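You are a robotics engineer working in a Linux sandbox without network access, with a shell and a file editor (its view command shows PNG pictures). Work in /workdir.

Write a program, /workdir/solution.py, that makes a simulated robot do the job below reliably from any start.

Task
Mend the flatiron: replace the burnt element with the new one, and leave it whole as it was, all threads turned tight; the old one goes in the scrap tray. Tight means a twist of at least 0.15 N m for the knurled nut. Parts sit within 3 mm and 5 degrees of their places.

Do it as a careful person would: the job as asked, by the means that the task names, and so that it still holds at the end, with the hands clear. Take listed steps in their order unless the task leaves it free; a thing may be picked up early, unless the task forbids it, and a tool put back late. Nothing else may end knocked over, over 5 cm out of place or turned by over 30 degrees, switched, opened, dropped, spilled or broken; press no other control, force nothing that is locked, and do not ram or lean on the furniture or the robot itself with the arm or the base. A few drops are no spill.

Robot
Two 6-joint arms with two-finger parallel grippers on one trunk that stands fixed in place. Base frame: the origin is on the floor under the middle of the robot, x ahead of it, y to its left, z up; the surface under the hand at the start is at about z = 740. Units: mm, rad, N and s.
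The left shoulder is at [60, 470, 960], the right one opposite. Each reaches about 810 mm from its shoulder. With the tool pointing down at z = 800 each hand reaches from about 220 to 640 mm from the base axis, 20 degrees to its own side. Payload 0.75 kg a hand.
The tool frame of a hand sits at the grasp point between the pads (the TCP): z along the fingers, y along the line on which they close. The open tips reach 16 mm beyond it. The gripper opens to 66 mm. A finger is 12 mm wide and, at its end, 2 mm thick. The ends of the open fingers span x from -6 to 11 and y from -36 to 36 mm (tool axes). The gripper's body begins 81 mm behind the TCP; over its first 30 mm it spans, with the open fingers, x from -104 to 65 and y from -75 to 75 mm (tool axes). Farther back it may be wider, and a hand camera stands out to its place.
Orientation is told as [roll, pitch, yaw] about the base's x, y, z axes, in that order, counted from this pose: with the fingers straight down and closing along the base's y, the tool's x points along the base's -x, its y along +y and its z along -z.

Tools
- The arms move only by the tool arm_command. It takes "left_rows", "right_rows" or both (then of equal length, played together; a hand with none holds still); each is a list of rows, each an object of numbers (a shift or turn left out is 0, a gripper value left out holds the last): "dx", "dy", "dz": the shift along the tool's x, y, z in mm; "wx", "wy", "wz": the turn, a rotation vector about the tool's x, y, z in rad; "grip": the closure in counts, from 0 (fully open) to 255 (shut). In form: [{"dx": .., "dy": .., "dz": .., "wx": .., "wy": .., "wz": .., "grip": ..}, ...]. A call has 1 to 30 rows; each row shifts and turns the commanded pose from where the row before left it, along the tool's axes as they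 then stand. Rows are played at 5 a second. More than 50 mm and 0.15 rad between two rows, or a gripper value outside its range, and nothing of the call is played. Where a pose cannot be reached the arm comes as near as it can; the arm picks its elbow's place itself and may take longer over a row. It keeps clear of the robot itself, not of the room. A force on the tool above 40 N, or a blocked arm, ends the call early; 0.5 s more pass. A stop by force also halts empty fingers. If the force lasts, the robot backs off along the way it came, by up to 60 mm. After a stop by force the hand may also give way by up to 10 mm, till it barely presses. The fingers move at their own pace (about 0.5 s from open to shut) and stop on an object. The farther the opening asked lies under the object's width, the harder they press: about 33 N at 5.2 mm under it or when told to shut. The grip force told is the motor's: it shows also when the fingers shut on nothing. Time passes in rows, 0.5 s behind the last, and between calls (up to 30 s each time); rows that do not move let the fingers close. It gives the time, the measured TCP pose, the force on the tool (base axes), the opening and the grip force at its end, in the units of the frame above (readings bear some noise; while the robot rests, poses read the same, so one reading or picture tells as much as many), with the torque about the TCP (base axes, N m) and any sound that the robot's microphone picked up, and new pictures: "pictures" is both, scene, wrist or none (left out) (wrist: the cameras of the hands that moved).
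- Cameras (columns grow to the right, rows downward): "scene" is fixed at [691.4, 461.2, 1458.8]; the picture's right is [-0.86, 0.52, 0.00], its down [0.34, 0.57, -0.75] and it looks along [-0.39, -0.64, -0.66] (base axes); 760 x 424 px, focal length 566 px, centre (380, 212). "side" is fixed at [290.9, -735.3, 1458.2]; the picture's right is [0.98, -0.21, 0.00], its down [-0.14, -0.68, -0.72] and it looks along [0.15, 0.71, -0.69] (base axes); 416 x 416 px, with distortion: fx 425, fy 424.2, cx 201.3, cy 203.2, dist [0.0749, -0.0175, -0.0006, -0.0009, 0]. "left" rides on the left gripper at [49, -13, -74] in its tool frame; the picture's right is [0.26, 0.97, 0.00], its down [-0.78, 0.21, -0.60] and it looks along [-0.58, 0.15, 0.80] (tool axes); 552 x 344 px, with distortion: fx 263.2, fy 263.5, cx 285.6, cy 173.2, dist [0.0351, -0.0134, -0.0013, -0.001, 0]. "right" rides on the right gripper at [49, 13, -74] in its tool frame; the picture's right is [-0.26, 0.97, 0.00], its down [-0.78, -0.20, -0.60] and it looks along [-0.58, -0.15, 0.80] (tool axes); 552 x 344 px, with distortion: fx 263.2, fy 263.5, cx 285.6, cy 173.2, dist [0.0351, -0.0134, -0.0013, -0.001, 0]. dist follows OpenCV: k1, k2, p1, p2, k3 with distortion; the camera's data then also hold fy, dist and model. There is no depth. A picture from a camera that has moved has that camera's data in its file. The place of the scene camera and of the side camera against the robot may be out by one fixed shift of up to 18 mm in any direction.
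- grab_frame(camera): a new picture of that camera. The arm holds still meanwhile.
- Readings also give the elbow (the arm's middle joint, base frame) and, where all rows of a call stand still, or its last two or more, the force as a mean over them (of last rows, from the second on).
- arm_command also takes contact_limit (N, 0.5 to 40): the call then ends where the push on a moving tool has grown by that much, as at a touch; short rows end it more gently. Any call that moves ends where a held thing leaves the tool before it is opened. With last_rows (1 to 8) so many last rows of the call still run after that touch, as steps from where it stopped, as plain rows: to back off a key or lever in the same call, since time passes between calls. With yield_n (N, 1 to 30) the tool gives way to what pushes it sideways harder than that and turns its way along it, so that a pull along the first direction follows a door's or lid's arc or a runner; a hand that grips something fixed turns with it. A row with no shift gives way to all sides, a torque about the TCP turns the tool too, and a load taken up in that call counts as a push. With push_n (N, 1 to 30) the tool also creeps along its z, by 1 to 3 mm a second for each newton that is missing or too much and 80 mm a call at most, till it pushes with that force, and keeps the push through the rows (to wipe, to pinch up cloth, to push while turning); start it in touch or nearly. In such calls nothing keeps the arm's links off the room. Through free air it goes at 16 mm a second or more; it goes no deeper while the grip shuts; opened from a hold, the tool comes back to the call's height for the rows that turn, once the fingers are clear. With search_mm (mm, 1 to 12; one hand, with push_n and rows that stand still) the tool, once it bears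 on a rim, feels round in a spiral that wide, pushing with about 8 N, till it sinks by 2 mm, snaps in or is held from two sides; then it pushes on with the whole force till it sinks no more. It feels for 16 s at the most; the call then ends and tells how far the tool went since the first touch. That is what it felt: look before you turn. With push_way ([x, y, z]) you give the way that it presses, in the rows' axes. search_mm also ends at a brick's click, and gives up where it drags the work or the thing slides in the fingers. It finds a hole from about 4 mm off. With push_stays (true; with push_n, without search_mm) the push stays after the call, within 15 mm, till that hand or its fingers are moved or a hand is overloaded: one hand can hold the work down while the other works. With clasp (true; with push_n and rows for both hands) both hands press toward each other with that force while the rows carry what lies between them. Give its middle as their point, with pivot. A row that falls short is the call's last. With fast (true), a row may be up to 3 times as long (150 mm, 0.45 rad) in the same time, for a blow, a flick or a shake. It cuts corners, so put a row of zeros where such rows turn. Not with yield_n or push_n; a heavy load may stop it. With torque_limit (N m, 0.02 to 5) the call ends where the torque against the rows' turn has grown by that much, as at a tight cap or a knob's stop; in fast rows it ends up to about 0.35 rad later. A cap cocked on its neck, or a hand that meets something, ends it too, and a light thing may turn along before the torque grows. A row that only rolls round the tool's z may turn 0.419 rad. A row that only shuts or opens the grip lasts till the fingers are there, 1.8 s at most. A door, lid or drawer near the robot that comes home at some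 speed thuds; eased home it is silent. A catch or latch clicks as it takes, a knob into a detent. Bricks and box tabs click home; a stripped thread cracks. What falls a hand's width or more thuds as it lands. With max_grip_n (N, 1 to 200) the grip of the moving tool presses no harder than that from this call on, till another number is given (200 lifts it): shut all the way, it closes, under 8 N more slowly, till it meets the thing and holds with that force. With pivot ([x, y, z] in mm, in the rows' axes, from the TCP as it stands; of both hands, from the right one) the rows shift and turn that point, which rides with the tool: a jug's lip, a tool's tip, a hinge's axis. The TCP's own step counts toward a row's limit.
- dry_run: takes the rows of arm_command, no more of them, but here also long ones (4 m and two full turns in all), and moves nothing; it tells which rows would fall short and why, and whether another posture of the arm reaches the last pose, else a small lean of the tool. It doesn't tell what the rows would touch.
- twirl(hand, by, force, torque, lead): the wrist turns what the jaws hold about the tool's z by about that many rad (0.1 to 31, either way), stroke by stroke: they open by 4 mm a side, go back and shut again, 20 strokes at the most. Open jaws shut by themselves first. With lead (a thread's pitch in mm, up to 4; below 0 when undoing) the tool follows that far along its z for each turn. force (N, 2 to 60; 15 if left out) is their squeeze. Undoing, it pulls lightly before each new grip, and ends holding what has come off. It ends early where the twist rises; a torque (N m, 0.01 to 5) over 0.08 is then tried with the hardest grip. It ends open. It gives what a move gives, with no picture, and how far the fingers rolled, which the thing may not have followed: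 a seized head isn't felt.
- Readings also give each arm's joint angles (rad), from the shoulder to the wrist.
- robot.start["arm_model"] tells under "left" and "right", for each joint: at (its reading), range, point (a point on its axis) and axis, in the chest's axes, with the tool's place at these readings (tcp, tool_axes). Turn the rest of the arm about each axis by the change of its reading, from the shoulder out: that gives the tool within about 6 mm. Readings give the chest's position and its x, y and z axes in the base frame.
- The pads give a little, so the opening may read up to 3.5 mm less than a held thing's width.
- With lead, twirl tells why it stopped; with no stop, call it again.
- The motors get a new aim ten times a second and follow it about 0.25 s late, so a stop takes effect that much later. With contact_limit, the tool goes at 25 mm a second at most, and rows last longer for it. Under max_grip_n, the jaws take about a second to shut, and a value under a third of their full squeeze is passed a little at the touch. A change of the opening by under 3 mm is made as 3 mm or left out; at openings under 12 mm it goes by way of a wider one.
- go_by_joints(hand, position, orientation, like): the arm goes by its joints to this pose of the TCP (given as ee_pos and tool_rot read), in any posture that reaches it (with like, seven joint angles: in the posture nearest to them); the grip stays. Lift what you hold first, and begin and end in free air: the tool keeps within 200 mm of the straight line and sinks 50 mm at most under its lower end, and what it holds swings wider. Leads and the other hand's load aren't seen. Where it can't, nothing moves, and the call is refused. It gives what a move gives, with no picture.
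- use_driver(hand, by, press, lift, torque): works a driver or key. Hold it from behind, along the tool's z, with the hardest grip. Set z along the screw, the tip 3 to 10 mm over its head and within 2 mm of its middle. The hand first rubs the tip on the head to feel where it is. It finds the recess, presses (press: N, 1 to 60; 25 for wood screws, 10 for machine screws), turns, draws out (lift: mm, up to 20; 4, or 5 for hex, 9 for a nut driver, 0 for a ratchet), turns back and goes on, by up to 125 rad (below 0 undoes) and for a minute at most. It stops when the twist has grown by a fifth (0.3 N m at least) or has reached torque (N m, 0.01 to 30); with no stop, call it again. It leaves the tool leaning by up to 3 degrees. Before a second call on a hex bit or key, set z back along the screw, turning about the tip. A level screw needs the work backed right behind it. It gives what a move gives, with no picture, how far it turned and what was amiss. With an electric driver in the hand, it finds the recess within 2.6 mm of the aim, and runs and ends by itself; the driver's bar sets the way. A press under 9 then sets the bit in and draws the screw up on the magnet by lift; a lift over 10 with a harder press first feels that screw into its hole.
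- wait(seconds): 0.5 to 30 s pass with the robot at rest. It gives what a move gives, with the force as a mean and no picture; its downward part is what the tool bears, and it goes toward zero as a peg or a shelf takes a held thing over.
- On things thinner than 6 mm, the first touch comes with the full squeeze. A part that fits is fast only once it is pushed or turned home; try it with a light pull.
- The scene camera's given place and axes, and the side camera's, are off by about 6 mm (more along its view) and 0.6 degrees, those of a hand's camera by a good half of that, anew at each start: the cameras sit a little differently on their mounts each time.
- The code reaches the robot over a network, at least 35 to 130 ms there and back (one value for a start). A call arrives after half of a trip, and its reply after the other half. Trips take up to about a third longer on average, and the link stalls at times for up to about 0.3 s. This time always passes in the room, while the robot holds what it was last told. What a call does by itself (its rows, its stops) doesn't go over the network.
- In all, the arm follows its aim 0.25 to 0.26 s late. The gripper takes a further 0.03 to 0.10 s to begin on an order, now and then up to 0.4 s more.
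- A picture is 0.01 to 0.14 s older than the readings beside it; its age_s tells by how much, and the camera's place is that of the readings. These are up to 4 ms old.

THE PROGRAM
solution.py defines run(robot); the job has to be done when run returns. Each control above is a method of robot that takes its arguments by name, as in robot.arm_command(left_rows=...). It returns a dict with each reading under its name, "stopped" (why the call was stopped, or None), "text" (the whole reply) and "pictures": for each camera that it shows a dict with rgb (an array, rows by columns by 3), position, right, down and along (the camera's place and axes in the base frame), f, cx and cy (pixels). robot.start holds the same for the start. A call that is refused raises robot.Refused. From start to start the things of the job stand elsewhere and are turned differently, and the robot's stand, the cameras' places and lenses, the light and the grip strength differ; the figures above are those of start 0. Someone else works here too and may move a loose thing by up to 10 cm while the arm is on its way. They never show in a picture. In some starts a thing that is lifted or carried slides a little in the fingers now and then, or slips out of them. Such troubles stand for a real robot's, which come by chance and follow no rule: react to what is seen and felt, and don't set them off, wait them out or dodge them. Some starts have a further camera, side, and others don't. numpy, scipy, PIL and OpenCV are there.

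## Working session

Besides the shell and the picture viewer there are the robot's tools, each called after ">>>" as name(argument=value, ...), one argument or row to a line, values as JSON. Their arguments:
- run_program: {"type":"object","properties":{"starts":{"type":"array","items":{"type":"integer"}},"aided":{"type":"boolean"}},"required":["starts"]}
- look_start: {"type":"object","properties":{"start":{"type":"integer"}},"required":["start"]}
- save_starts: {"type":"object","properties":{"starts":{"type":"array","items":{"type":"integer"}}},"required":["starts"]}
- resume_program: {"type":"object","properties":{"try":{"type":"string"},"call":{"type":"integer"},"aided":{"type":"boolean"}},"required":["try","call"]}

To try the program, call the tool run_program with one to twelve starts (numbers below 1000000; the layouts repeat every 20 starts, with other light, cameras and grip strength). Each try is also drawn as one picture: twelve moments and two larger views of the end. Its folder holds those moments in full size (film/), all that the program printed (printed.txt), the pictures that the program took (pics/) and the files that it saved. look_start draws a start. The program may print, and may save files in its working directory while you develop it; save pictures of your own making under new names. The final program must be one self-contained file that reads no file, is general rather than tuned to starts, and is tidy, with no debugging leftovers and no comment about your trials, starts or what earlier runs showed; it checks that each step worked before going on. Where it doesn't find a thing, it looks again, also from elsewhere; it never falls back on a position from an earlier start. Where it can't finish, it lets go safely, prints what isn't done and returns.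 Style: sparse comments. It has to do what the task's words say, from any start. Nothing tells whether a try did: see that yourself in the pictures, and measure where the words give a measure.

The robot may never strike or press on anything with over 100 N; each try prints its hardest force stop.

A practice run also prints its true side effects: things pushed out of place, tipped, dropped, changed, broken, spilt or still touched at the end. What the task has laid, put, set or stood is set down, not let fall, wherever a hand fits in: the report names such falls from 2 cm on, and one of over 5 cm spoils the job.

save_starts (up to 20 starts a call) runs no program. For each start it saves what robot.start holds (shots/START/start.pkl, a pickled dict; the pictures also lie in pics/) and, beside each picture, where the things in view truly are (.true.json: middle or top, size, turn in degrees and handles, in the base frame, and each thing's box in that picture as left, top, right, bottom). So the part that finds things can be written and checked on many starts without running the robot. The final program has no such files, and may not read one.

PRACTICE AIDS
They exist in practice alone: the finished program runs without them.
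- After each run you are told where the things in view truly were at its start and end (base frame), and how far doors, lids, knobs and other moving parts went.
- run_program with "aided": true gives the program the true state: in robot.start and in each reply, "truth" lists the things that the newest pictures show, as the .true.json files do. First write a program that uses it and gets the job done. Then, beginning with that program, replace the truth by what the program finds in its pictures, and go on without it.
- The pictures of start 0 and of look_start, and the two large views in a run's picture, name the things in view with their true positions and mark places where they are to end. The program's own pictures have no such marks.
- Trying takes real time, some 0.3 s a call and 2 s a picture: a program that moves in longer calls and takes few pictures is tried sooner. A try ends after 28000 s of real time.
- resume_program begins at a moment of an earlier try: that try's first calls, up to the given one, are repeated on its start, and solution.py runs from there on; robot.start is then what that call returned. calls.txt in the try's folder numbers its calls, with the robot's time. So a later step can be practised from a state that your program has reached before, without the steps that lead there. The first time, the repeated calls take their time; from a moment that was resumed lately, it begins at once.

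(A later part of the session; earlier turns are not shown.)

```bash
cd /workdir && cat dev/c_shapes.py dev/c_vision.py
```

```text
# ---------------------------------------------------------------- shapes

# How the inside of an edge differs from its outside, in the terms of View.tones.
DARK, COOL, WARM, RED, ANY = (-1, 0, 0), (0, 1, 0), (0, -1, 0), (0, 0, 1), (0, 0, 0)
PALE, DULL, METAL = (0.7, -0.3, -0.6), (-0.8, 0, -0.6), (-0.3, 1, 0)


def solid(pts, shrink=0.0):
    """Outward planes of the convex hull of the points."""
    planes = spatial.ConvexHull(np.array(pts, float)).equations
    return planes[np.unique(planes.round(3), axis=0, return_index=True)[1]] + [0, 0, 0, shrink]


def box(xs, ys, zs):
    return [(x, y, z) for x in xs for y in ys for z in zs]


def oblong(x0, x1, half, z):
    return np.array([(x0, -half, z), (x1, -half, z), (x1, half, z), (x0, half, z)], float)


def circle(x, radius, z, n=16):
    a = np.arange(n) * 2 * math.pi / n
    return np.c_[x + radius * np.cos(a), radius * np.sin(a), np.full(n, z)]


def boat(heel, nose, halves, z):
    side = np.c_[[heel, -62, -22, 2, 28, 54, 80, 105, nose], halves, np.full(9, z)]
    return np.r_[side * [1, -1, 1], side[::-1]]


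def level(pts, z):
    return np.asarray(pts) * [1, 1, 0] + UP * z


class Shape:
    """Edge points with their directions and tones, and convex solids that hide what lies behind them."""

    def __init__(self, outline, grip=None, flare=1.0):
        self.outline, self.grip = outline, grip
        rim = np.linspace(outline, np.roll(outline, 1, 0), 5, endpoint=False).reshape(-1, 3)
        self.footprint = level(np.concatenate([rim * flare * k for k in (1, 0.6, 0.2)]), 0)
        self.points = self.along = self.out = self.tones = np.zeros((0, 3))
        self.radius = self.wall = self.limit = np.zeros(0)
        self.solids = []

    def add(self, points, along, tone, out=None, radius=0.0, wall=0.0, limit=99.0):
        """With a radius the points are a rod's axis. Where a wall of that height faces the camera, its foot
        is the edge. The edge is sought only where the search is narrower than limit (mm)."""
        along = np.broadcast_to(unit(along), points.shape)
        out = np.cross(along, UP) if out is None else out
        self.points, self.along = np.r_[self.points, points], np.r_[self.along, along]
        self.out = np.r_[self.out, np.broadcast_to(out, points.shape)]
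        self.tones = np.r_[self.tones, np.broadcast_to(tone, points.shape)]
        self.radius = np.r_[self.radius, np.full(len(points), radius)]
        self.wall = np.r_[self.wall, np.full(len(points), wall)]
        self.limit = np.r_[self.limit, np.full(len(points), limit)]

    def line(self, a, b, tone, gap=4.0, **options):
        a, b = np.array(a, float), np.array(b, float)
        n = max(1, round(np.linalg.norm(b - a) / gap))
        self.add(a + (np.arange(n)[:, None] + 0.5) / n * (b - a), b - a, tone, **options)

    def loop(self, corners, tone, gap=4.0, **options):
        for a, b in zip(corners, np.roll(corners, -1, 0)):
            self.line(a, b, tone, gap, **options)

    def ring(self, x, radius, z, tone, n=16, **options):
        self.add(circle(x, radius, z, n), np.cross(UP, circle(0, 1, 0, n)), tone, **options)

    def rod(self, a, b, radius, tone, gap=3.0, **options):
        for side in (radius, -radius):
            self.line(a, b, tone, gap, radius=side, **options)

    def block(self, pts, low, high):
        self.solids.append(solid(np.r_[level(pts, low), level(pts, high)], 0.6))


# The parts of the iron: x runs to the nose from midway between the studs, z up from the part's foot.
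STUDS, STUD_TOP, KNOB = (77.4, -77.4), 55.0, -39.3

# Where a part is taken, where that point lies between the pads, its width and weight, and how the hand may stand.
Grip = namedtuple("Grip", "point pad width opening weight headings")
LENGTHWISE, ROUND = (0.0, math.pi), np.radians(np.arange(0, 360, 15))
BY_KNOB = Grip((KNOB, 0, 15), (2.7, 0, 8), 16.7, 34, 0.3, ROUND)
BY_RIB = Grip((3.5, 0, 17.5), (2.7, 0, 8), 11.6, 32, 4.9, LENGTHWISE)
BY_HANDLE = Grip((1.5, 0, 75), (2.7, 0, 3), 18.7, 42, 2.5, LENGTHWISE)
BY_KNURL = Grip((0, 0, 10), (0.7, 0, 9.5), 20.3, 32, 0.2, ROUND)


def sole_shape():
    s = Shape(boat(-101.5, 130, [47.3, 52.2, 53.6, 51.9, 47.4, 40.2, 30, 16.8, 1.1], 9))
    s.loop(s.outline, COOL)
    for x in STUDS:
        s.rod((x, 0, 20), (x, 0, 42), 2.65, ANY, limit=3)
        s.rod((x, 0, 43), (x, 0, 53), 2.85, ANY, 2, limit=3)
        s.block(circle(x, 2.8, 0, 6), 10, STUD_TOP)
    s.block(s.outline, 0, 9)
    return s


def element_shape(new):
    s = Shape(boat(-93.5, 113.4, [40.2, 43.5, 44.9, 43.4, 39, 31.5, 21, 8, 3.2], 2), BY_KNOB)
    s.loop(s.outline, PALE if new else DULL, 3, wall=1.5)
    s.ring(KNOB, 8.9, 21, COOL if new else ANY, 20, wall=19, limit=99 if new else 3)
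    for x in STUDS:
        s.ring(x, 3.3, 2, DARK if new else ANY, 12, limit=3)
    for x in np.arange(-88.5, 70, 5):
        for side in (1, -1):
            for end in (1, -1):
                s.line((x + 1.1 * end, 14 * side, 2), (x + 1.1 * end, (28 - x / 8) * side, 2), METAL if new else DARK,
                       15, out=(end, 0, 0), limit=1.6)
    s.block(s.outline, 0, 2)
    s.block(circle(KNOB, 8.5, 0, 8), 2, 21)
    return s


def plate_shape():
    s = Shape(boat(-94.2, 115, [41, 44.4, 45.8, 44.3, 39.7, 32.2, 21.6, 8.7, 2.8], 6), BY_RIB)
    s.loop(s.outline, DULL, 3, wall=5)
    s.ring(KNOB, 10, 6, ANY, limit=2)
    for x in STUDS:
        s.ring(x, 3.6, 6, DARK, 12, limit=3)
    s.loop(oblong(-22.5, 27, 5.7, 21), ANY, limit=2)
    s.block(s.outline, 0, 6)
    s.block(oblong(-22.5, 27, 5.7, 0), 6, 21)
    return s


def cover_shape():
    s = Shape(boat(-96.4, 118.8, [43, 46.8, 48.2, 46.6, 42, 34.7, 24.3, 11.2, 3], 31), BY_HANDLE, (1.08, 1.12, 1))
    s.loop(s.outline, COOL, 3)
    s.loop(oblong(-51.7, 51.7, 13.6, 35), DARK, wall=3)
    s.rod((-26, 0, 75), (26, 0, 75), 8.6, DARK, 5)
    s.solids.append(solid(np.r_[s.outline, level(s.outline, -3) * (1.09, 1.13, 1)], 0.6))
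    s.block(oblong(-48, 48, 8, 0), 68, 83)
    for x in (-42, 42):
        s.block(circle(x, 10, 0, 8), 36, 76)
    return s


def nut_shape():
    s = Shape(circle(0, 10.9, 15.7, 8), BY_KNURL)
    s.ring(0, 10.9, 15.7, WARM, 24, wall=11.5)
    s.ring(0, 3.3, 15.2, DARK, 16, limit=5)
    s.block(s.outline, 4, 15.7)
    return s


def board_shape():
    s = Shape(oblong(-310, 310, 145, 0))
    s.loop(s.outline, WARM, 8)
    return s


def tray_shape():
    s = Shape(oblong(-123.5, 123.5, 61.5, 21))
    s.loop(s.outline, RED, 6, wall=15)
    s.block(s.outline, 0, 4)
    for a, b in zip(s.outline, np.roll(s.outline, -1, 0)):
        s.block([a, b, a * (0.96, 0.92, 1), b * (0.96, 0.92, 1)], 0, 21)
    return s


def fingertips_shape():
    s = Shape(oblong(-2, 7, 33, 16))
    for side in (1, -1):
        for a, b, out, gap in (((-1.8, 33, 16), (7.2, 33, 16), (0, 0, 1), 0.9),
                               ((-13.3, 36.2, -15), (-1.8, 33, 16), (-1, 0, 0), 3.3),
                               ((7.2, 37.7, 16), (13.4, 51.3, -15), (0, side, 0), 3.3)):
            s.line(np.multiply(a, (1, side, 1)), np.multiply(b, (1, side, 1)), DARK, gap, out=out)
    return s


def hand_points(width):
    """Points on the outside of a hand, in its tool frame."""
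    w, sections = width / 2, np.array([(-2, 8, 4, 16), (-13, 14, 18, -15), (-17, 19, 32, -35)])
    sections = np.r_[np.linspace(*sections[:2], 5), np.linspace(*sections[1:], 4)[1:]]
    fingers = [box(np.linspace(x0, x1, 4), (-w - y, -w - y / 2, -w, w, w + y / 2, w + y), (z,))
               for x0, x1, y, z in sections]
    palm = box(np.linspace(-104, 65, 9), np.linspace(-75, 75, 8), (-81, -110, -140))
    return np.concatenate(fingers + [box((-20, 0, 22), np.linspace(-75, 75, 11), (-55,)), palm,
                                     box((35, 52, 70), np.linspace(-30, 30, 5), (-68,))])


FINGER = [solid(box((-3, 9), (-0.5, 4), (17,)) + box((-14, 15), (2, 20), (-15,)) + box((-20, 20), (2, 46), (-50,))),
          solid(box((-20, 22), (5, 60), (-38, -80)))]
PALM = solid(box((-104, 65), (-75, 75), (-70, -260)))


# ---------------------------------------------------------------- pictures

class View:
    """A wrist picture, its camera pose, and where both hands were."""

    def __init__(self, arm, picture, hands):
        self.arm, self.q, self.nudge = arm, arm.q, np.zeros(6)
        self.hands = [(hand, hand.q, hand.width) for hand in hands]
        self.rgb = picture["rgb"]
        self.focal = np.array([picture["f"], picture.get("fy", picture["f"])])
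        self.centre = np.array([picture["cx"], picture["cy"]]) - 0.5
        self.dist = np.array(picture.get("dist", np.zeros(5)), float)
        self.size = np.array(self.rgb.shape[1::-1])
        # Brightness, blue against red, and red against green; the last two ignore shadows.
        r, g, b = np.moveaxis(cv2.GaussianBlur(self.rgb.astype(np.float32), (0, 0), 0.7) + 12, 2, 0)
        total = r + g + b
        self.tones = np.dstack([np.sqrt(total / 191), 3 * (b - r) / total, 3 * (r - g) / total])

    @property
    def pose(self):
        return twisted(self.arm.real.fk(self.q) @ self.arm.mount, self.nudge)

    def project(self, pts):
        """Pixels of the points, how they change with the points, and which are in the picture."""
        T = self.pose
        p = (pts - T[:3, 3]) @ T[:3, :3]
        z = np.maximum(p[:, 2:], 5.0)
        n = p[:, :2] / z
        r2 = np.minimum((n ** 2).sum(1, keepdims=True), 2.0)
        k1, k2, p1, p2 = self.dist[:4]
        gain = 1 + k1 * r2 + k2 * r2 ** 2
        uv = (n * (gain + 2 * (n @ [p2, p1])[:, None]) + r2 * [p2, p1]) * self.focal + self.centre
        J = np.concatenate([np.broadcast_to(np.eye(2), (len(n), 2, 2)), -n[:, :, None]], 2)
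        J = J * (gain * self.focal / z)[:, :, None] @ T[:3, :3].T
        return uv, J, (p[:, 2] > 20) & (uv > 3).all(1) & (uv < self.size - 4).all(1)

    def rays(self, uv):
        K = np.array([[self.focal[0], 0, self.centre[0]], [0, self.focal[1], self.centre[1]], [0, 0, 1]])
        n = cv2.undistortPoints(np.asarray(uv, float).reshape(-1, 1, 2), K, self.dist).reshape(-1, 2)
        return unit(np.c_[n, np.ones(len(n))]) @ self.pose[:3, :3].T

    def clear(self, pts, things=()):
        """Which points neither the hands nor the things hide."""
        solids = [(thing.pose, planes) for thing in things for planes in thing.shape.solids]
        for hand, q, width in self.hands:
            tool = hand.real.fk(q)
            for side in (1, -1):
                finger = tool @ np.diag([1, side, 1, 1]) @ frame((0, width / 2, 0))
                solids += [(finger, planes) for planes in FINGER]
            if hand is not self.arm:
                solids.append((tool, PALM))
        eye, free = self.pose[:3, 3], np.ones(len(pts), bool)
        for T, planes in solids:
            normals = planes[:, :3] @ T[:3, :3].T
            out = normals @ (eye - T[:3, 3]) + planes[:, 3]
            slope = (pts - eye) @ normals.T
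            t = -out / np.where(np.abs(slope) < 1e-9, 1e-9, slope)
            enter, leave = np.where(slope < 0, t, 0).max(1), np.where(slope < 0, 1, t).min(1)
            free &= enter >= np.minimum(leave, 1)
        return free

    def sample(self, uv):
        uv = uv.astype(np.float32)
        return cv2.remap(self.tones, uv[..., 0], uv[..., 1], cv2.INTER_LINEAR, borderMode=cv2.BORDER_REPLICATE)

    def edges(self, thing, things, reach):
        """For the visible edge points of a thing: their step in tone across the edge, every half pixel."""
        shape, T = thing.shape, thing.pose
        pts, along, out = apply(T, shape.points), shape.along @ T[:3, :3].T, shape.out @ T[:3, :3].T
        sight = pts - self.pose[:3, 3]
        aside = shape.radius[:, None] * unit(np.cross(along, sight) + 1e-9)
        down = np.outer(shape.wall * ((sight * out).sum(1) < 0), -T[:3, 2])
        pts, out = pts + aside + down, np.where(aside.any(1, keepdims=True), aside, out)
        uv, J, ok = self.project(pts)
        ok &= self.clear(pts, things) & (shape.limit * np.linalg.norm(J[:, 0], axis=1) > reach)
        index = np.flatnonzero(ok)
        if len(index) == 0:
            return None
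        pts, uv, J, tone = pts[ok], uv[ok], J[ok], shape.tones[ok]
        along, out = (np.einsum("nij,nj->ni", J, v[ok]) for v in (along, out))
        along = unit(along)
        normal = along[:, ::-1] * [1, -1]
        normal *= np.where((normal * out).sum(1, keepdims=True) < 0, -1, 1)
        steps = np.arange(-2 * reach - 2, 2 * reach + 3) / 2
        line = uv[:, None] + steps[:, None] * normal[:, None]
        profile = sum(self.sample(line + k * along[:, None]) for k in (-1, 0, 1)) / 3
        step = profile[:, :-2] - profile[:, 2:]
        signed = np.einsum("nsc,nc->ns", step, tone)
        response = np.where(tone.any(1, keepdims=True), signed, np.linalg.norm(step, axis=2))
        return index, pts, np.einsum("ni,nij->nj", normal, J), steps[1:-1], response

    def match(self, thing, things, reach):
        """Edge points, their pixel shift per mm, the way to the edge found nearby, and its weight."""
        found = self.edges(thing, things, reach)
        if found is None:
            return np.zeros(0, int), np.zeros((0, 3)), np.zeros((0, 3)), np.zeros(0), np.zeros(0)
        index, pts, gain, steps, response = found
        left, mid, right = response[:, :-2], response[:, 1:-1], response[:, 2:]
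        strength = np.maximum(mid - 0.012, 0)
        strength = strength / (strength + 0.04) * ((mid >= left) & (mid > right))
        best = np.arange(len(mid)), (strength * np.exp(-2 * (steps[1:-1] / reach) ** 2)).argmax(1)
        bend = np.maximum(2 * mid - left - right, 1e-6)[best]
        miss = steps[1:-1][best[1]] + np.clip((right - left)[best] / bend, -1, 1) / 4
        return index, pts, gain, miss, strength[best]


class Thing:
    """A shape at a pose; spread says how far (mm, rad) a fit may take it from where it was expected."""

    def __init__(self, name, shape, pose=None):
        self.name, self.shape, self.pose = name, shape, pose
        self.score = self.seen = 0


def lever(gain, pts, T):
    return np.concatenate([gain, np.cross(pts - T[:3, 3], gain)], -1)


VIEW_SPREAD, STEADY = spread(0.35, 0.35, 0.08, 0.08), 0.01
ARM_SPREAD = np.r_[np.radians([1.2, 1.2, 1.2, 3, 3, 4]), spread(5, 3, 0.5, 0.5), spread(0.3, 0.3, 0.35, 0.35)]


def adjust(views, free, scene=(), reaches=(6, 4, 3, 2, 2, 1.5, 1.5), marks=None, arms=(), loose=1.0):
    """Fits the things in free (thing: spread) and the cameras to the pictures, and with arms their errors too."""
    things, scene = list(free), list({*scene, *free})
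    nv, size = len(views), 6 * (len(views) + len(free))
    priors = [thing.pose for thing in things]
    sigma = np.concatenate([np.outer(np.broadcast_to(loose, nv), VIEW_SPREAD).ravel()] + [free[t] for t in things]
                           + [ARM_SPREAD] * len(arms))
    for reach in reaches:
        H, g = np.zeros((size, size)), np.zeros(size)
        poses = [view.pose for view in views]
        for k, thing in enumerate(things):
            hits, seen = np.zeros((2, nv))
            for i, view in enumerate(views):
                _, pts, gain, miss, weight = view.match(thing, scene, reach)
                hits[i], seen[i] = ((weight > 0.15) & (np.abs(miss) < 0.9)).sum(), len(pts)
                weight = weight / (1 + (miss / (0.3 * reach)) ** 2) ** 2 / max(0.6, 0.3 * reach) ** 2
                J = np.c_[-lever(gain, pts, poses[i]), lever(gain, pts, thing.pose)]
                cols = np.r_[6 * i:6 * i + 6, 6 * (nv + k):6 * (nv + k) + 6]
                H[np.ix_(cols, cols)] += J.T * weight @ J
                g[cols] += J.T @ (weight * miss)
            thing.seen = seen.sum()
            thing.score = (hits / (seen + 30)).sum() / max((seen / (seen + 30)).sum(), 1e-6)
        if marks:
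            marks.add(H, g, views, reach)
        B = np.eye(size, len(sigma))
        for i, (view, T) in enumerate(zip(views, poses)):
            if view.arm in arms:
                at = size + 18 * arms.index(view.arm)
                B[6 * i:6 * i + 6, at:at + 18] = view.arm.sway(view.q, T[:3, 3])
        now = np.concatenate([view.nudge for view in views]
                             + [twist(t.pose, p) for t, p in zip(things, priors)]
                             + [arm.errors - arm.expected for arm in arms])
        d = np.linalg.solve(B.T @ H @ B + np.diag(sigma ** -2), B.T @ g - now / sigma ** 2)
        for i, view in enumerate(views):
            view.nudge = view.nudge + d[6 * i:6 * i + 6]
        for k, thing in enumerate(things):
            thing.pose = twisted(thing.pose, d[6 * (nv + k):6 * (nv + k) + 6])
        for arm, e in zip(arms, d[size:].reshape(-1, 18)):
            arm.calibrate(arm.errors + e)
        if marks:
            marks.follow((B @ d)[:6 * nv])


class Marks:
    """Spots of texture that several pictures share."""

    def __init__(self, views):
        sift, found = cv2.SIFT_create(nfeatures=1000, contrastThreshold=0.012), []
        for view in views:
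            keys, text = sift.detectAndCompute(cv2.cvtColor(view.rgb, cv2.COLOR_RGB2GRAY), None)
            if len(keys) < 8:
                found.append((np.zeros((0, 2)), np.zeros((0, 3)), np.zeros((0, 128))))
                continue
            uv = np.array([key.pt for key in keys]) - 0.25
            rays = view.rays(uv)
            ok = view.clear(view.pose[:3, 3] + 500 * rays)
            found.append((uv[ok], rays[ok], np.sqrt(text / text.sum(1, keepdims=True))[ok]))
        first = np.cumsum([0] + [len(f[0]) for f in found])
        links = [first[[i, j]] + pair for i in range(len(views)) for j in range(i)
                 for pair in self.pairs(views[i], views[j], found[i], found[j])]
        if len(links) < 60:
            raise Trouble("the pictures share too little texture to calibrate the arms")
        graph = sparse.coo_matrix((np.ones(len(links)), np.array(links).T), (first[-1],) * 2)
        track = sparse.csgraph.connected_components(graph, directed=False)[1]
        owner = np.repeat(np.arange(len(views)), np.diff(first))
        uv, rays = (np.concatenate([f[k] for f in found]) for k in (0, 1))
        eyes = np.array([view.pose[:3, 3] for view in views])[owner]
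        seen, points = [], []
        for label in np.flatnonzero(np.bincount(track) > 1):
            k = np.flatnonzero(track == label)
            across = np.eye(3) - rays[k, :, None] * rays[k, None]
            if len(set(owner[k])) == len(k) and np.linalg.eigvalsh(across.mean(0))[0] > 0.004:
                point = np.linalg.solve(across.sum(0), np.einsum("nij,nj->i", across, eyes[k]))
                if ((point - eyes[k]) * rays[k]).sum(1).min() > 60:
                    seen += [(owner[m], len(points), m) for m in k]
                    points.append(point)
        self.view, self.point, keep = np.array(seen).T
        self.uv, self.points = uv[keep], np.array(points)

    @staticmethod
    def pairs(a, b, found_a, found_b):
        (_, rays_a, text_a), (_, rays_b, text_b) = found_a, found_b
        if min(len(rays_a), len(rays_b)) < 12:
            return []
        A, B = a.pose, b.pose
        gap = np.sqrt(np.maximum(2 - 2 * text_a @ text_b.T, 0))
        j, two = gap.argmin(1), np.partition(gap, 1, axis=1)
        i = np.flatnonzero((two[:, 0] < 0.8 * two[:, 1]) & (gap.argmin(0)[j] == np.arange(len(j))))
        across = np.cross(rays_a[i], rays_b[j[i]])
        i = i[np.abs(across @ (A - B)[:3, 3]) < 60 * np.linalg.norm(across, axis=1)]
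        if len(i) < 12:
            return []
        p, q = rays_a[i] @ A[:3, :3], rays_b[j[i]] @ B[:3, :3]
        good = cv2.findEssentialMat(p[:, :2] / p[:, 2:], q[:, :2] / q[:, 2:], np.eye(3), cv2.RANSAC, 0.999, 0.004)[1]
        i = i[good.ravel() > 0] if good is not None else i[:0]
        return np.c_[i, j[i]] if len(i) >= 10 else []

    def add(self, H, g, views, reach):
        """Adds what the marks say about the cameras, with the marks themselves solved for."""
        n, size = len(self.points), 6 * len(views)
        own, pull, mixed = np.tile(1e-5 * np.eye(3), (n, 1, 1)), np.zeros((n, 3)), np.zeros((n, 3, size))
        errors = []
        for i, view in enumerate(views):
            rows = self.view == i
            k, cols = self.point[rows], slice(6 * i, 6 * i + 6)
            uv, J, _ = view.project(self.points[k])
            miss = self.uv[rows] - uv
            errors.append(np.linalg.norm(miss, axis=1))
            weight = (1 / (1 + (errors[-1] / (0.5 * reach)) ** 2) / max(0.6, 0.1 * reach) ** 2)[:, None, None]
            C = -lever(J, self.points[k, None], view.pose)
            H[cols, cols] += np.einsum("nai,naj->ij", weight * C, C)
            g[cols] += np.einsum("nai,na->i", weight * C, miss)
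            own[k] += np.einsum("nai,naj->nij", weight * J, J)
            pull[k] += np.einsum("nai,na->ni", weight * J, miss)
            mixed[k, :, cols] = np.einsum("nai,naj->nij", weight * J, C)
        self.error = np.median(np.concatenate(errors))
        self.drift, self.give = np.linalg.solve(own, pull[..., None])[..., 0], np.linalg.solve(own, mixed)
        H[:size, :size] -= mixed.reshape(-1, size).T @ self.give.reshape(-1, size)
        g[:size] -= mixed.reshape(-1, size).T @ self.drift.ravel()

    def follow(self, moves):
        self.points = self.points + self.drift - self.give @ moves


def candidates(views, shape, foot, centre, radius, yaws, count=3):
    """Level poses within radius of centre at which the pictures show the shape's outline, best first."""
    top, size = shape.outline[0, 2], np.linalg.norm(shape.outline[:, :2], axis=1).max()
    cell = 1.0 if size < 30 else 2.0 if size < 200 else 3.0
    use = (np.abs(shape.points[:, 2] - top) < 4.5) & (shape.limit > 4) & shape.tones.any(1)
    half, n = math.ceil(size / cell) + 1, math.ceil(radius / cell)
    axis = np.arange(-n - half, n + half + 1) * cell
    grid = np.stack(np.meshgrid(centre[0] + axis, centre[1] + axis, [foot + top], indexing="ij"), -1).reshape(-1, 3)
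    tones = np.unique(shape.tones[use], axis=0)
    field, weight = np.zeros((len(tones), len(axis), len(axis), 2), np.float32), 0.5
    for view in views:
        uv, _, ok = view.project(grid)
        ok[ok] = view.clear(grid[ok])
        ok = ndimage.binary_erosion(ok.reshape(len(axis), -1), iterations=3)
        plan = cv2.GaussianBlur(view.sample(uv.reshape(len(axis), -1, 2)), (0, 0), 0.9)
        for f, tone in zip(field, tones):
            slope = np.stack(np.gradient(plan @ tone), -1)
            f -= slope / (np.linalg.norm(slope, axis=2, keepdims=True) + 0.025) * ok[..., None]
        weight = weight + ok[..., None]
    field /= weight
    scores = np.zeros((len(yaws), 2 * n + 1, 2 * n + 1), np.float32)
    for score, yaw in zip(scores, yaws):
        R = rot((0, 0, yaw))
        for f, tone in zip(field, tones):
            k = use & (shape.tones == tone).all(1)
            template = np.zeros((2 * half + 1, 2 * half + 1, 2), np.float32)
            cells = np.round(shape.points[k] @ R[:2].T / cell).astype(int) + half
            np.add.at(template, tuple(cells.T), shape.out[k] @ R[:2].T)
            score += cv2.matchTemplate(f, template, cv2.TM_CCORR)
    best, poses = scores.max(0), []
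    for _ in range(count):
        i, j = np.unravel_index(best.argmax(), best.shape)
        yaw = yaws[scores[:, i, j].argmax()]
        poses.append(flat(centre[0] + (i - n) * cell, centre[1] + (j - n) * cell, foot, yaw))
        best[max(0, i - 6):i + 7, max(0, j - 6):j + 7] = -np.inf
    return poses
```

```bash
cd /workdir && cat dev/d_bench.py dev/g_run.py dev/devlog.py dev/full.py; cat tmp/plan.py; cat dev/h.py
```

```text
# ---------------------------------------------------------------- the bench

SURFACE, CRUISE = 740.0, 130.0
EVERY_WAY = np.radians(np.arange(0, 360, 2.5))
CHOCKS = frame((24.5, -60, 0))  # where the board holds the iron
RESTING = spread(5, 1.5, 0.3, 4)
# Survey of the left hand, mirrored for the right: x and y looked at, heading, pitch, roll.
SURVEY = ((440, 220, 0.5, 0.1, -0.25), (440, 100, -0.2, -0.15, 0.0), (450, 0, -0.8, 0.4, 0.0),
          (420, 60, -1.05, 0.1, 0.3), (400, -20, -1.7, 0.35, -0.2), (420, 150, -2.3, -0.1, 0.2),
          (420, 200, -1.5, 0.0, 0.0))


class Bench:
    """What is known of the things on the board, and the means to look at them and move among them."""

    def __init__(self, robot):
        self.robot = robot
        self.arms = [Arm(robot, "left"), Arm(robot, "right")]
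        self.board, self.tray = Thing("board", board_shape()), Thing("scrap tray", tray_shape())
        self.sole, self.plate = Thing("sole", sole_shape()), Thing("pressure plate", plate_shape())
        self.old, self.new = Thing("burnt element", element_shape(False)), Thing("new element", element_shape(True))
        self.cover = Thing("cover", cover_shape())
        self.nuts = [Thing(name, nut_shape()) for name in ("front nut", "rear nut")]

    @property
    def scene(self):
        things = [self.tray, self.sole, self.old, self.new, self.plate, self.cover, *self.nuts]
        return [thing for thing in things if thing.pose is not None]

    @property
    def floor(self):
        return SURFACE + 12 if self.board.pose is None else self.board.pose[2, 3]

    def other(self, arm):
        return self.arms[1 - self.arms.index(arm)]

    def sunk(self, pts, margin, but=None):
        """How far the deepest point lies under the top of the board or of a thing within margin of it."""
        depth = self.floor - pts[:, 2].min()
        for thing in self.scene:
            local = apply(inv(thing.pose), pts)
            for planes in thing.shape.solids if thing is not but else ():
                out = local @ planes[:, :3].T + planes[:, 3]
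                over = out[:, np.abs(planes[:, 2]) < 0.9].max(1) < margin
                depth = max(depth, -out[over, planes[:, 2].argmax()].min(initial=1e3))
        return depth

    def travel(self, arm, goal):
        """Goes up, across and down, so that the hand and its load pass over everything."""
        start, pts, low = arm.pose, hand_points(arm.width), self.floor + 20
        if arm.load:
            pts = np.r_[pts, apply(arm.hold, arm.load.shape.footprint)]
        way = [between(start, goal, s) for s in np.linspace(0, 1, 25)]
        top = low + 22 + self.sunk(np.concatenate([apply(raised(T, low - T[2, 3]), pts) for T in way]), 15, arm.load)
        if not arm.load:
            top = max(top, self.floor + CRUISE)
        up, over = (arm.eased(raised(T, top - T[2, 3])) if T[2, 3] < top - 4 else T for T in (start, goal))
        stops = [up, over, goal]
        q, p = arm.real.ik(up, arm.q), arm.real.ik(over, arm.resting)
        if q is not None and p is not None and abs(q[5] - p[5]) > 2:
            stops.insert(1, frame(between(up, over, 0.5)[:3, 3], arm.real.fk((q + p) / 2)[:3, :3]))
        for before, stop in zip([start] + stops, stops):
            if stop is not before:
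                arm.move(stop, 20 if arm.load else 35)

    def make_way(self, arm):
        """Sends the other arm to its rest."""
        other = self.other(arm)
        if apart(other.pose, other.rest)[0] > 60:
            self.travel(other, other.rest)

    def snap(self, arm):
        picture = self.robot.grab_frame(camera=arm.side)["pictures"][arm.side]
        arm.tell(camera_pose(picture) @ inv(arm.told_mount))
        return View(arm, picture, self.arms)

    @staticmethod
    def viewpoint(arm, point, distance, heading, pitch=0.0, roll=0.0):
        """The pose from which the camera sees the point just over the gap between the fingers."""
        T = hand_pose(point, heading, pitch, roll)
        return T @ frame(-arm.mount[:3, 3] - distance * unit((-0.45, 0.12 * arm.outward, 0.88)))

    def look(self, arm, point, distance, headings):
        """Pictures of a point, one for each heading from which the arm can see it."""
        views = []
        for heading in headings:
            poses = (self.viewpoint(arm, point, distance, heading, pitch) for pitch in np.arange(0, 0.9, 0.1))
            pose = next((T for T in (raised(T, max(0, self.floor + CRUISE - T[2, 3])) for T in poses)
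                         if arm.reaches(T)), None)
            if pose is not None:
                self.make_way(arm)
                self.travel(arm, pose)
                if arm.width < 60 and not arm.load:
                    arm.grip(66)
                views.append(self.snap(arm))
        return views

    def search(self, thing, views, centre, radius, feet, yaws=EVERY_WAY, room=RESTING, loose=STEADY):
        """Sets the thing to the pose near centre that suits the pictures best, if any suits them well."""
        poses = [T for foot in feet for T in candidates(views, thing.shape, foot, centre, radius, yaws)]
        others = [other for other in self.scene if other is not thing]
        trials = [Thing(thing.name, thing.shape, T) for T in poses + [thing.pose] * (thing.pose is not None)]
        for trial in trials:
            adjust(views, {trial: room}, others, loose=loose)
            for view in views:
                view.nudge = np.zeros(6)
        near = lambda a, b: a.pose is not None and np.hypot(*(a.pose - b.pose)[:2, 3]) < 15
        taken = [other for other in others if not near(thing, other) and other.shape.grip]
        trials = [trial for trial in trials if trial.seen > min(0.4 * len(thing.shape.points), 90)
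                  and not any(near(trial, other) for other in taken)]
        best = max(trials, key=lambda trial: trial.score, default=None)
        if best is None or best.score < 0.5:
            return False
        thing.pose, thing.score = best.pose, best.score
        return True

    def fit_camera(self, arm, views):
        """Finds the camera's place on the hand from the fingers, which alone stay sharp in the mean picture."""
        mean = copy.copy(views[0])
        mean.tones, mean.hands = np.mean([view.tones for view in views], 0), []
        tool = arm.real.fk(mean.q)
        tips = Thing("fingertips", fingertips_shape(), tool)
        adjust([mean], {tips: spread(5, 5, 0.35, 0.35)}, reaches=(30, 25, 20, 15, 12, 10, 8, 6, 5, 4, 3, 2, 2),
               loose=STEADY)
        if tips.score < 0.7:
            raise Trouble(f"the {arm.side} camera does not show its fingers")
        arm.expected[12:] = twist(inv(tips.pose) @ tool, np.eye(4))
        arm.calibrate(arm.expected.copy())

    def refine(self, views, marks):
        """Fits the errors of both arms together with the things that are known to lie level."""
        flats = [thing for thing in (self.board, self.cover, self.new) if thing.pose is not None]
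        for thing in flats:
            thing.pose = flat(*thing.pose[:3, 3], yaw_of(thing.pose))
        adjust(views, {thing: spread(5, 5, 0.02, 2) for thing in flats}, self.scene,
               (8, 6, 4, 3, 2, 2, 1.5, 1.5, 1.5), marks, self.arms)

    def survey(self, aside, distance):
        """Calibrates both arms by what their cameras share, and finds everything."""
        views = []
        for thing in (self.board, *self.scene):
            thing.pose = None
        for arm in self.arms:
            arm.calibrate(np.zeros(18))
            self.make_way(arm)
            arm.grip(66)
            own, s = [], arm.outward
            for x, y, heading, pitch, roll in SURVEY:
                point = (x + aside[0], y * s + aside[1], SURFACE)
                self.travel(arm, arm.eased(self.viewpoint(arm, point, distance, heading * s, pitch, roll * s)))
                own.append(self.snap(arm))
            self.fit_camera(arm, own)
            views += own
        adjust(views, {}, reaches=(60, 40, 25, 15, 10, 6, 4, 3, 2, 1.5), marks=Marks(views), arms=self.arms)
        if not any(self.search(self.cover, views, (450, 0), 300, [SURFACE + 22 + dz], room=spread(5, 8, 1, 4), loose=3)
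                   for dz in (0, 14, -14)):
            raise Trouble("the iron was not found")
        middle = self.cover.pose[:3, 3]
        for arm in self.arms[::-1]:
            views += self.look(arm, middle + UP * 30, 200, arm.bearing(middle) + arm.outward * np.array([0.6, -0.6]))
        marks = Marks(views)
        self.refine(views, marks)
        floor, yaw = self.cover.pose[2, 3] - 10, yaw_of(self.cover.pose)
        self.board.pose = self.cover.pose @ inv(CHOCKS) @ frame((0, 0, -10))
        self.search(self.board, views, middle, 130, [floor], [yaw], spread(10, 3, 1, 3), 1)
        self.search(self.new, views, middle, 350, [floor + 10], room=spread(5, 5, 1, 4), loose=1)
        self.search(self.tray, views, middle, 350, [floor], EVERY_WAY[:72], spread(5, 3, 1, 4), 2)
        self.refine(views, marks)
        if self.board.score < 0.4:
            raise Trouble("the board was not found")


def run(robot):
    job = Job(robot)
    steps = job.steps()
    for k, (_, step) in enumerate(steps):
        try:
            job.persist(step)
        except Exception as trouble:
            job.give_up()
            print(f"Gave up: {trouble}. Not done: {'; '.join(text for text, _ in steps[k:])}.")
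            return
    print("The flatiron is mended.")


# ---- dev only
import pickle,time,os,traceback
np.set_printoptions(precision=2,suppress=True,linewidth=190)
LOGF=open('log.txt','w'); LOG=[]; T0=time.time(); CALLS=[0]; LAST=[{}]
def say(*a): print(*a,file=LOGF,flush=True)
def pose6(T): return np.r_[T[:3,3],Rotation.from_matrix(T[:3,:3]).as_euler('xyz',degrees=True)] if T is not None else None
def truth(d,name): return [(x.get('centre'),x.get('yaw'),x.get('tilt')) for x in d.get('truth',[]) if x['name']==name]
def show(A,tag=''):
    e=A.pose[:3,3]-A.goal[:3,3]
    say(f'#{CALLS[0]} {time.time()-T0:.0f}s t={A.reply["t"]}',tag,A.side[0],'p',A.pose[:3,3].round(1),'e',e.round(1),np.degrees(rotvec(A.pose@inv(A.goal))).round(1),'F',A.force,'T',A.torque,'w',A.width,A.reply[A.side+'_grip_force'],A.reply['stopped'] or '', A.reply.get('sound') or '')
class Counted:
    def __init__(s,r): s.r=r; s.start=r.start; s.Refused=r.Refused
    def __getattr__(s,k):
        f=getattr(s.r,k)
        def g(*a,**kw): CALLS[0]+=1; LAST[0]=f(*a,**kw); return LAST[0]
        return g
_send=Arm.send
def send(self,rows,**o):
    try: _send(self,rows,**o)
    finally: show(self,f'{len(rows)}r')
Arm.send=send
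_snap=Bench.snap
def snap(self,arm):
    before=arm.pose; v=_snap(self,arm); v.n=CALLS[0]; os.makedirs('v',exist_ok=True)
    pickle.dump(dict(side=arm.side,pic=dict(rgb=v.rgb,f=v.focal[0],fy=v.focal[1],cx=v.centre[0]+.5,cy=v.centre[1]+.5,dist=v.dist),hands={a.side:(a.q,a.width,a.load and a.load.name,a.hold) for a in self.arms},truth=LAST[0].get('truth'),cal={a.side:(a.errors,a.expected,a.told_mount) for a in self.arms},poses={t.name:t.pose for t in self.scene+[self.board]}),open(f'v/{v.n:04d}.pkl','wb'))
    say(f'#{v.n} snap',arm.side,twist(arm.pose,before)[:3].round(1)); return v
Bench.snap=snap
_search=Bench.search
def search(self,thing,views,*a,**k):
    t=time.time(); old=thing.pose; ok=_search(self,thing,views,*a,**k)
    say('  search',thing.name,[v.n for v in views][-4:],ok,pose6(thing.pose),round(thing.score,2),'moved',None if old is None else twist(thing.pose,old)[:3].round(1),f'{time.time()-t:.1f}s'); return ok
Bench.search=search
def checkpoint(job,name):
    rs=[(x,x.robot) for x in [job,*job.arms]]
    for x,r in rs: x.robot=None
    st={k:v for k,v in job.__dict__.items()}
    def plain(o): return {k:(v.__dict__ if isinstance(v,Chain) else v.name if isinstance(v,Thing) else v) for k,v in o.__dict__.items() if k not in('shape','robot','reply')}
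    pickle.dump(dict(calls=CALLS[0],arms=[plain(a) for a in job.arms],things={t.name:plain(t) for t in job.scene+[job.board]},job=dict(fitted=[t.name for t in job.fitted],screwed=[t.name for t in job.screwed],undone={t.name:v for t,v in job.undone.items()},lane=job.lane)),open(f'ck_{name}.pkl','wb'))
    for x,r in rs: x.robot=r
    say(f'==== checkpoint {name} at call {CALLS[0]}, {time.time()-T0:.0f}s')
def restore(cls,robot,path):
    now=robot.start; robot.start=pickle.load(open('/workdir/shots/1/start.pkl','rb')); job=cls(robot); robot.start=now
    ck=pickle.load(open(path,'rb')); CALLS[0]=ck['calls']
    things={t.name:t for t in [job.board,job.tray,job.sole,job.old,job.new,job.plate,job.cover,*job.nuts]}
    for n,d in ck['things'].items(): things[n].__dict__.update(d)
    if 'job' in ck:
        d=ck['job']; job.fitted={things[n] for n in d['fitted']}; job.screwed={things[n] for n in d['screwed']}; job.undone={things[n]:v for n,v in d['undone'].items()}; job.lane=d['lane']
    for a,d in zip(job.arms,ck['arms']):
        for k,v in d.items():
            if k in('chain','real'): c=copy.copy(a.chain); c.__dict__=dict(v); v=c
            if k=='load' and v: v=things[v]
            setattr(a,k,v)
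        a.read(now)
    return job
def showcal(job):
    for a in job.arms: say('  cal',a.errors*([57.3]*6+([1]*3+[57.3]*3)*2))
def rel(job,t): return pose6(inv(job.sole.pose)@t.pose) if job.sole.pose is not None else pose6(t.pose)
def tr():
    return ' '.join(f"{x['name'][:9]}{x.get('centre')}{x.get('yaw')}/{x.get('tilt')}" for x in LAST[0].get('truth',[]) if x['name'] in('new element','pressure plate','iron cover','knurled nut','burnt element','sole plate')).replace('.0','').replace(', ',',')
def wrapm(name,after):
    f=getattr(Job,name)
    def g(self,*a,**k):
        t=time.time(); r=f(self,*a,**k); say('  '+name,*after(self,r,*a),f'{time.time()-t:.1f}s'); return r
    setattr(Job,name,g)
if 'Job' in globals():
    wrapm('refit',lambda J,r,views,free,*a:([v.n for v in views],r,*[f'{t.name} {t.score:.2f}/{t.seen:.0f} {pose6(t.pose) if t is J.sole else rel(J,t)}' for t in free],tr()))
    wrapm('plan',lambda J,r,t,g:(t.name,round(r[0],2),r[1] and r[1].side,r[1] and pose6(r[2])[3:].round(),r[1] and pose6(r[3])[[0,1,2,5]].round()))
    wrapm('offset',lambda J,r,t:(t.name,np.round(r,2)))
    _trim=Arm.trim
    def trim(s,goal,marks,*a):
        _trim(s,goal,marks,*a); say('  trim',(apply(s.pose,marks)-apply(goal,marks)).round(2).tolist())
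    Arm.trim=trim
    wrapm('strokes',lambda J,r,a,n,*_:(round(r,2),'undone',round(J.undone[n],2),'lag6',np.degrees(a.q-a.order)[5].round(1),[(x['centre'],x.get('yaw')) for x in LAST[0].get('truth',[]) if x['name']=='knurled nut']))
    wrapm('pull_tight',lambda J,r,*a:(r,)); wrapm('thread',lambda J,r,*a:(r,)); wrapm('comes_off',lambda J,r,*a:(r,))
    for n in('approach','clasp','lift','release','set_down','watch','recover'): wrapm(n,lambda J,r,*a:())
JF=open('joints.txt','w')
_follow=Arm.follow
def follow(s,path,free=True):
    q0,o0=s.q.copy(),s.order.copy()
    try: _follow(s,path,free)
    finally: print(CALLS[0],int(s.side=='right'),int(free),{'pressure plate':5,'cover':2.5}.get(s.load and s.load.name,0),*np.r_[q0,o0,path[-1],s.order,s.q,s.force,s.torque].round(5),file=JF,flush=True)
Arm.follow=follow
def play(J,first=0,last=99):
    try:
        for k,(text,step) in enumerate(J.steps()):
            if first<=k<=last:
                say('==== step',k,text); J.persist(step); checkpoint(J,str(k))
        print('done')
    except Exception as e: say(traceback.format_exc()); print('failed at',k,text,repr(e))
def run(robot): play(Job(Counted(robot)))
exec(open('/workdir/dev/h.py').read())
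def setup(st,bx,by):
    J=Job(FakeRobot(st)); J.board.pose=flat(bx,by,752,-math.pi/2); J.sole.pose=J.board.pose@CHOCKS; J.restack(J.sole)
    J.new.pose=J.board.pose@frame((-215,-60,10)); J.tray.pose=J.board.pose@flat(243,0,0,math.pi/2); return J
def go(J,t,goals,fit=False):
    c,arm,G,goal=J.plan(t,goals)
    if arm is None: print('   ',t.name,'NONE',len(goals)); return False
    M=[arm.moment(arm.real.ik(T@G,arm.resting),t.shape.grip.weight) for T in(t.pose,goal)]
    print(f'    {t.name[:8]:8} {c:.2f} {arm.side[0]} pitch {math.degrees(math.acos(-G[2,2])):.0f} M {M[0]:.1f} {M[1]:.1f} to',pose6(inv(J.board.pose)@goal)[[0,1,5]].round())
    t.pose=goal; (J.fitted.add if fit else J.fitted.discard)(t); return True
if __name__=='__main__':
  for st,bx,by in ((0,420,-100),(1,420,0),(5,520,0),(7,420,50),(9,470,0),(12,520,-100),(15,470,-50)):
    if sys.argv[1:] and str(st) not in sys.argv[1:]: continue
    J=setup(st,bx,by); t0=time.time(); J.share_lane(); print(st,bx,by,'lane',J.lane[0],f'{time.time()-t0:.0f}s')
    for n,w in zip(J.nuts,(POCKETS[4],POCKETS[2])): n.pose=J.board.pose@flat(w[0],w[1],0,0); J.fitted.discard(n)
    go(J,J.cover,J.bays(J.cover,J.lane[0])) and go(J,J.plate,J.plate_bays()) and go(J,J.old,J.bays(J.old,J.lane[1]) if J.in_tray(J.plate.pose) else J.tray_bays()) and go(J,J.new,[J.sole.pose@J.seats[J.new]],1)
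# offline harness: load logs into Views
import sys,pickle,copy,time
for f in ('a_geom','b_arm','c_shapes','c_vision','d_bench','f_job'): exec(open(f'/workdir/dev/{f}.py').read())
np.set_printoptions(precision=2,suppress=True,linewidth=170)
class FakeRobot:
    def __init__(s,st): s.start=pickle.load(open(f'/workdir/shots/{st%20}/start.pkl','rb'))
def cam_of(c): return frame(c['position'],Rotation.from_matrix(np.array([c['right'],c['down'],c['along']]).T).as_matrix())
def make_arms(st):
    r=FakeRobot(st); return {s:Arm(r,s) for s in('left','right')}
def load(run,arms,setmount=False):
    V=[];ms={'left':[],'right':[]}
    for l in pickle.load(open(f'/workdir/runs/{run}/log.pkl','rb')):
        d=l['d']; s=l['side']
        if s not in d.get('pictures',{}): continue
        for a in arms.values(): a.read(d)
        v=View(arms[s],d['pictures'][s],arms.values()); v.tag=l.get('tag',''); v.truth=d.get('truth'); V.append(v)
        ms[s].append(inv(arms[s].told)@cam_of(d['pictures'][s]))
    if setmount:
      for s,m in ms.items():
        if m: arms[s].told_mount=frame(np.mean([x[:3,3] for x in m],0),Rotation.from_matrix([x[:3,:3] for x in m]).mean().as_matrix()); arms[s].calibrate(arms[s].errors)
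    return V
def draw(v,things,s=2,reach=1.5,gam=.8):
    im=cv2.resize((255*(v.rgb[...,::-1]/255)**gam).astype(np.uint8),None,fx=s,fy=s,interpolation=cv2.INTER_CUBIC)
    for t in things:
        i,p,g,m,w=v.match(t,things,reach)
        if len(p)==0: continue
        for u,mm,ww in zip(v.project(p)[0],m,w):
            cv2.circle(im,tuple(((u+.5)*s*16-8).astype(int)),18,(0,255,0) if ww>.15 and abs(mm)<.9 else (0,0,255),-1,cv2.LINE_AA,4)
    return im
def sheet(ims,cols,f='/workdir/tmp/a.png'):
    ims=list(ims)
    while len(ims)%cols: ims.append(ims[0]*0)
    cv2.imwrite(f,np.vstack([np.hstack(ims[i:i+cols]) for i in range(0,len(ims),cols)]))
def ortho(v,T,x0,x1,y0,y1,s=4,gam=.8):
    ys,xs=np.meshgrid(np.arange(y1,y0,-1/s),np.arange(x0,x1,1/s),indexing='ij'); P=apply(T,np.stack([xs,ys,xs*0],-1).reshape(-1,3))
    u,_,ok=v.project(P); u=u.reshape(*xs.shape,2).astype(np.float32)
    o=cv2.remap(v.rgb,u[...,0],u[...,1],cv2.INTER_CUBIC)[...,::-1].copy(); o[~ok.reshape(xs.shape)]=0
    return (255*(o/255)**gam).astype(np.uint8)
def ticks(o,x0,y1,s=4):
    for x in range(-400,800,10): cv2.line(o,(int((x-x0)*s),0),(int((x-x0)*s),14 if x%50==0 else 6),(0,255,0) if x else (0,0,255))
    for y in range(-400,800,10): cv2.line(o,(0,int((y1-y)*s)),(14 if y%50==0 else 6,int((y1-y)*s)),(0,255,0) if y else (0,0,255))
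    return o
def calib(A,st,name='cal'):
    for s,(e,x,m) in pickle.load(open(f'/workdir/tmp/{name}{st}.pkl','rb')).items(): A[s].told_mount,A[s].expected=m,x; A[s].calibrate(e)
def savecal(A,st,name='cal'): pickle.dump({s:(a.errors,a.expected,a.told_mount) for s,a in A.items()},open(f'/workdir/tmp/{name}{st}.pkl','wb'))
def showcal(A):
    for a in A.values(): print('  ',a.errors*([57.3]*6+([1]*3+[57.3]*3)*2))
def fitshape(fn,p,sig,groups,reaches=(5,4,3,3,2,2,2,1.5,1.5,1.5),sp=None):
    # groups: (views, thing, scene); fn(p) must keep its number of points
    p=np.array(p,float); p0=p.copy(); sig=np.broadcast_to(sig,p.shape); n=len(p); pri=[g[1].pose for g in groups]
    sps=[g[3] if len(g)>3 else sp if sp is not None else spread(3,.02,.01,1) for g in groups]
    for reach in reaches:
        S=fn(p); SS=[fn(p+.01*e) for e in np.eye(n)]; D=np.stack([(x.points-S.points)/.01 for x in SS],2); DR=np.stack([(abs(x.radius)-abs(S.radius))/.01 for x in SS],1)
        VV=list(dict.fromkeys(v for g in groups for v in g[0])); N=n+6*len(groups)+6*len(VV); H=np.zeros((N,N)); G=np.zeros(N); ms=[]
        for k,(vs,t,sc,*_) in enumerate(groups):
            t.shape=S
            for v in vs:
                i,pts,g,m,w=v.match(t,[t,*sc],reach)
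                if not len(i): continue
                ms.append(m[w>.15]); w=w/(1+(m/(.4*reach))**2)**2/.36; J=np.zeros((len(i),N))
                J[:,:n]=np.einsum('ni,nip->np',g@t.pose[:3,:3],D[i])+DR[i]*np.linalg.norm(g,axis=1)[:,None]; J[:,n+6*k:n+6*k+6]=lever(g,pts,t.pose); a=n+6*len(groups)+6*VV.index(v); J[:,a:a+6]=-lever(g,pts,v.pose)
                H+=J.T*w@J; G+=J.T@(w*m)
        s=np.r_[sig,np.concatenate(sps),np.tile(VIEW_SPREAD*.6,len(VV))]; now=np.r_[p-p0,np.concatenate([twist(g[1].pose,q) for g,q in zip(groups,pri)]),np.concatenate([v.nudge for v in VV])]
        C=np.linalg.inv(H+np.diag(s**-2.)); d=C@(G-now/s**2); p+=d[:n]
        for k,g in enumerate(groups): g[1].pose=twisted(g[1].pose,d[n+6*k:n+6*k+6])
        for k,v in enumerate(VV): a=n+6*len(groups)+6*k; v.nudge=v.nudge+d[a:a+6]
    print('p',p,'\n sd',np.sqrt(np.diag(C))[:n],'med',np.median(abs(np.concatenate(ms))))
    for g in groups: g[1].shape=fn(p); print('  pose',pose6(g[1].pose))
    return p
def pose6(T): return np.r_[T[:3,3],Rotation.from_matrix(T[:3,:3]).as_euler('xyz',degrees=True)]
def nline(S,a,b,tone,n,**k): S.line(a,b,tone,np.linalg.norm(np.subtract(a,b))/n,**k)
def nrod(S,a,b,r,tone,n,**k): S.rod(a,b,r,tone,np.linalg.norm(np.subtract(a,b))/n,**k)
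XS=[-62,-22,2,28,54,80,105]; Y=-math.pi/2
def nboat(S,xs,ws,z,tone,n=4,nose=1,**k):
    for sg in(1,-1):
        for i in range(len(xs)-1):
            a,b=(xs[i],-sg*ws[i],z),(xs[i+1],-sg*ws[i+1],z); nline(S,*((a,b) if sg>0 else (b,a)),tone,n,**k)
    nline(S,(xs[0],ws[0],z),(xs[0],-ws[0],z),tone,16,**k)
    if nose: nline(S,(xs[-1],-ws[-1],z),(xs[-1],ws[-1],z),tone,nose,**k)

def loadv(run,A,ns=None,cal=True):
    import glob
    V=[]
    for f in sorted(glob.glob(f'/workdir/runs/{run}/v/*.pkl')):
        n=int(f[-8:-4])
        if ns is not None and n not in ns: continue
        d=pickle.load(open(f,'rb'))
        for s,a in A.items():
            a.q,a.width=d['hands'][s][:2]
            if cal: e,x,m=d['cal'][s]; a.told_mount,a.expected=m,x; a.calibrate(e)
        v=View(A[d['side']],d['pic'],A.values()); v.n=n; v.poses=d['poses']; v.truth=d['truth']; v.hs=d['hands']; V.append(v)
    return V
SH={'board':board_shape(),'scrap tray':tray_shape(),'sole':sole_shape(),'pressure plate':plate_shape(),'burnt element':element_shape(False),'new element':element_shape(True),'cover':cover_shape(),'front nut':nut_shape(),'rear nut':nut_shape()}
def things_of(v): return {n:Thing(n,SH[n],T) for n,T in v.poses.items() if T is not None}
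def label(im,t): cv2.putText(im,str(t),(4,16),0,.55,(0,255,255),2); return im
```

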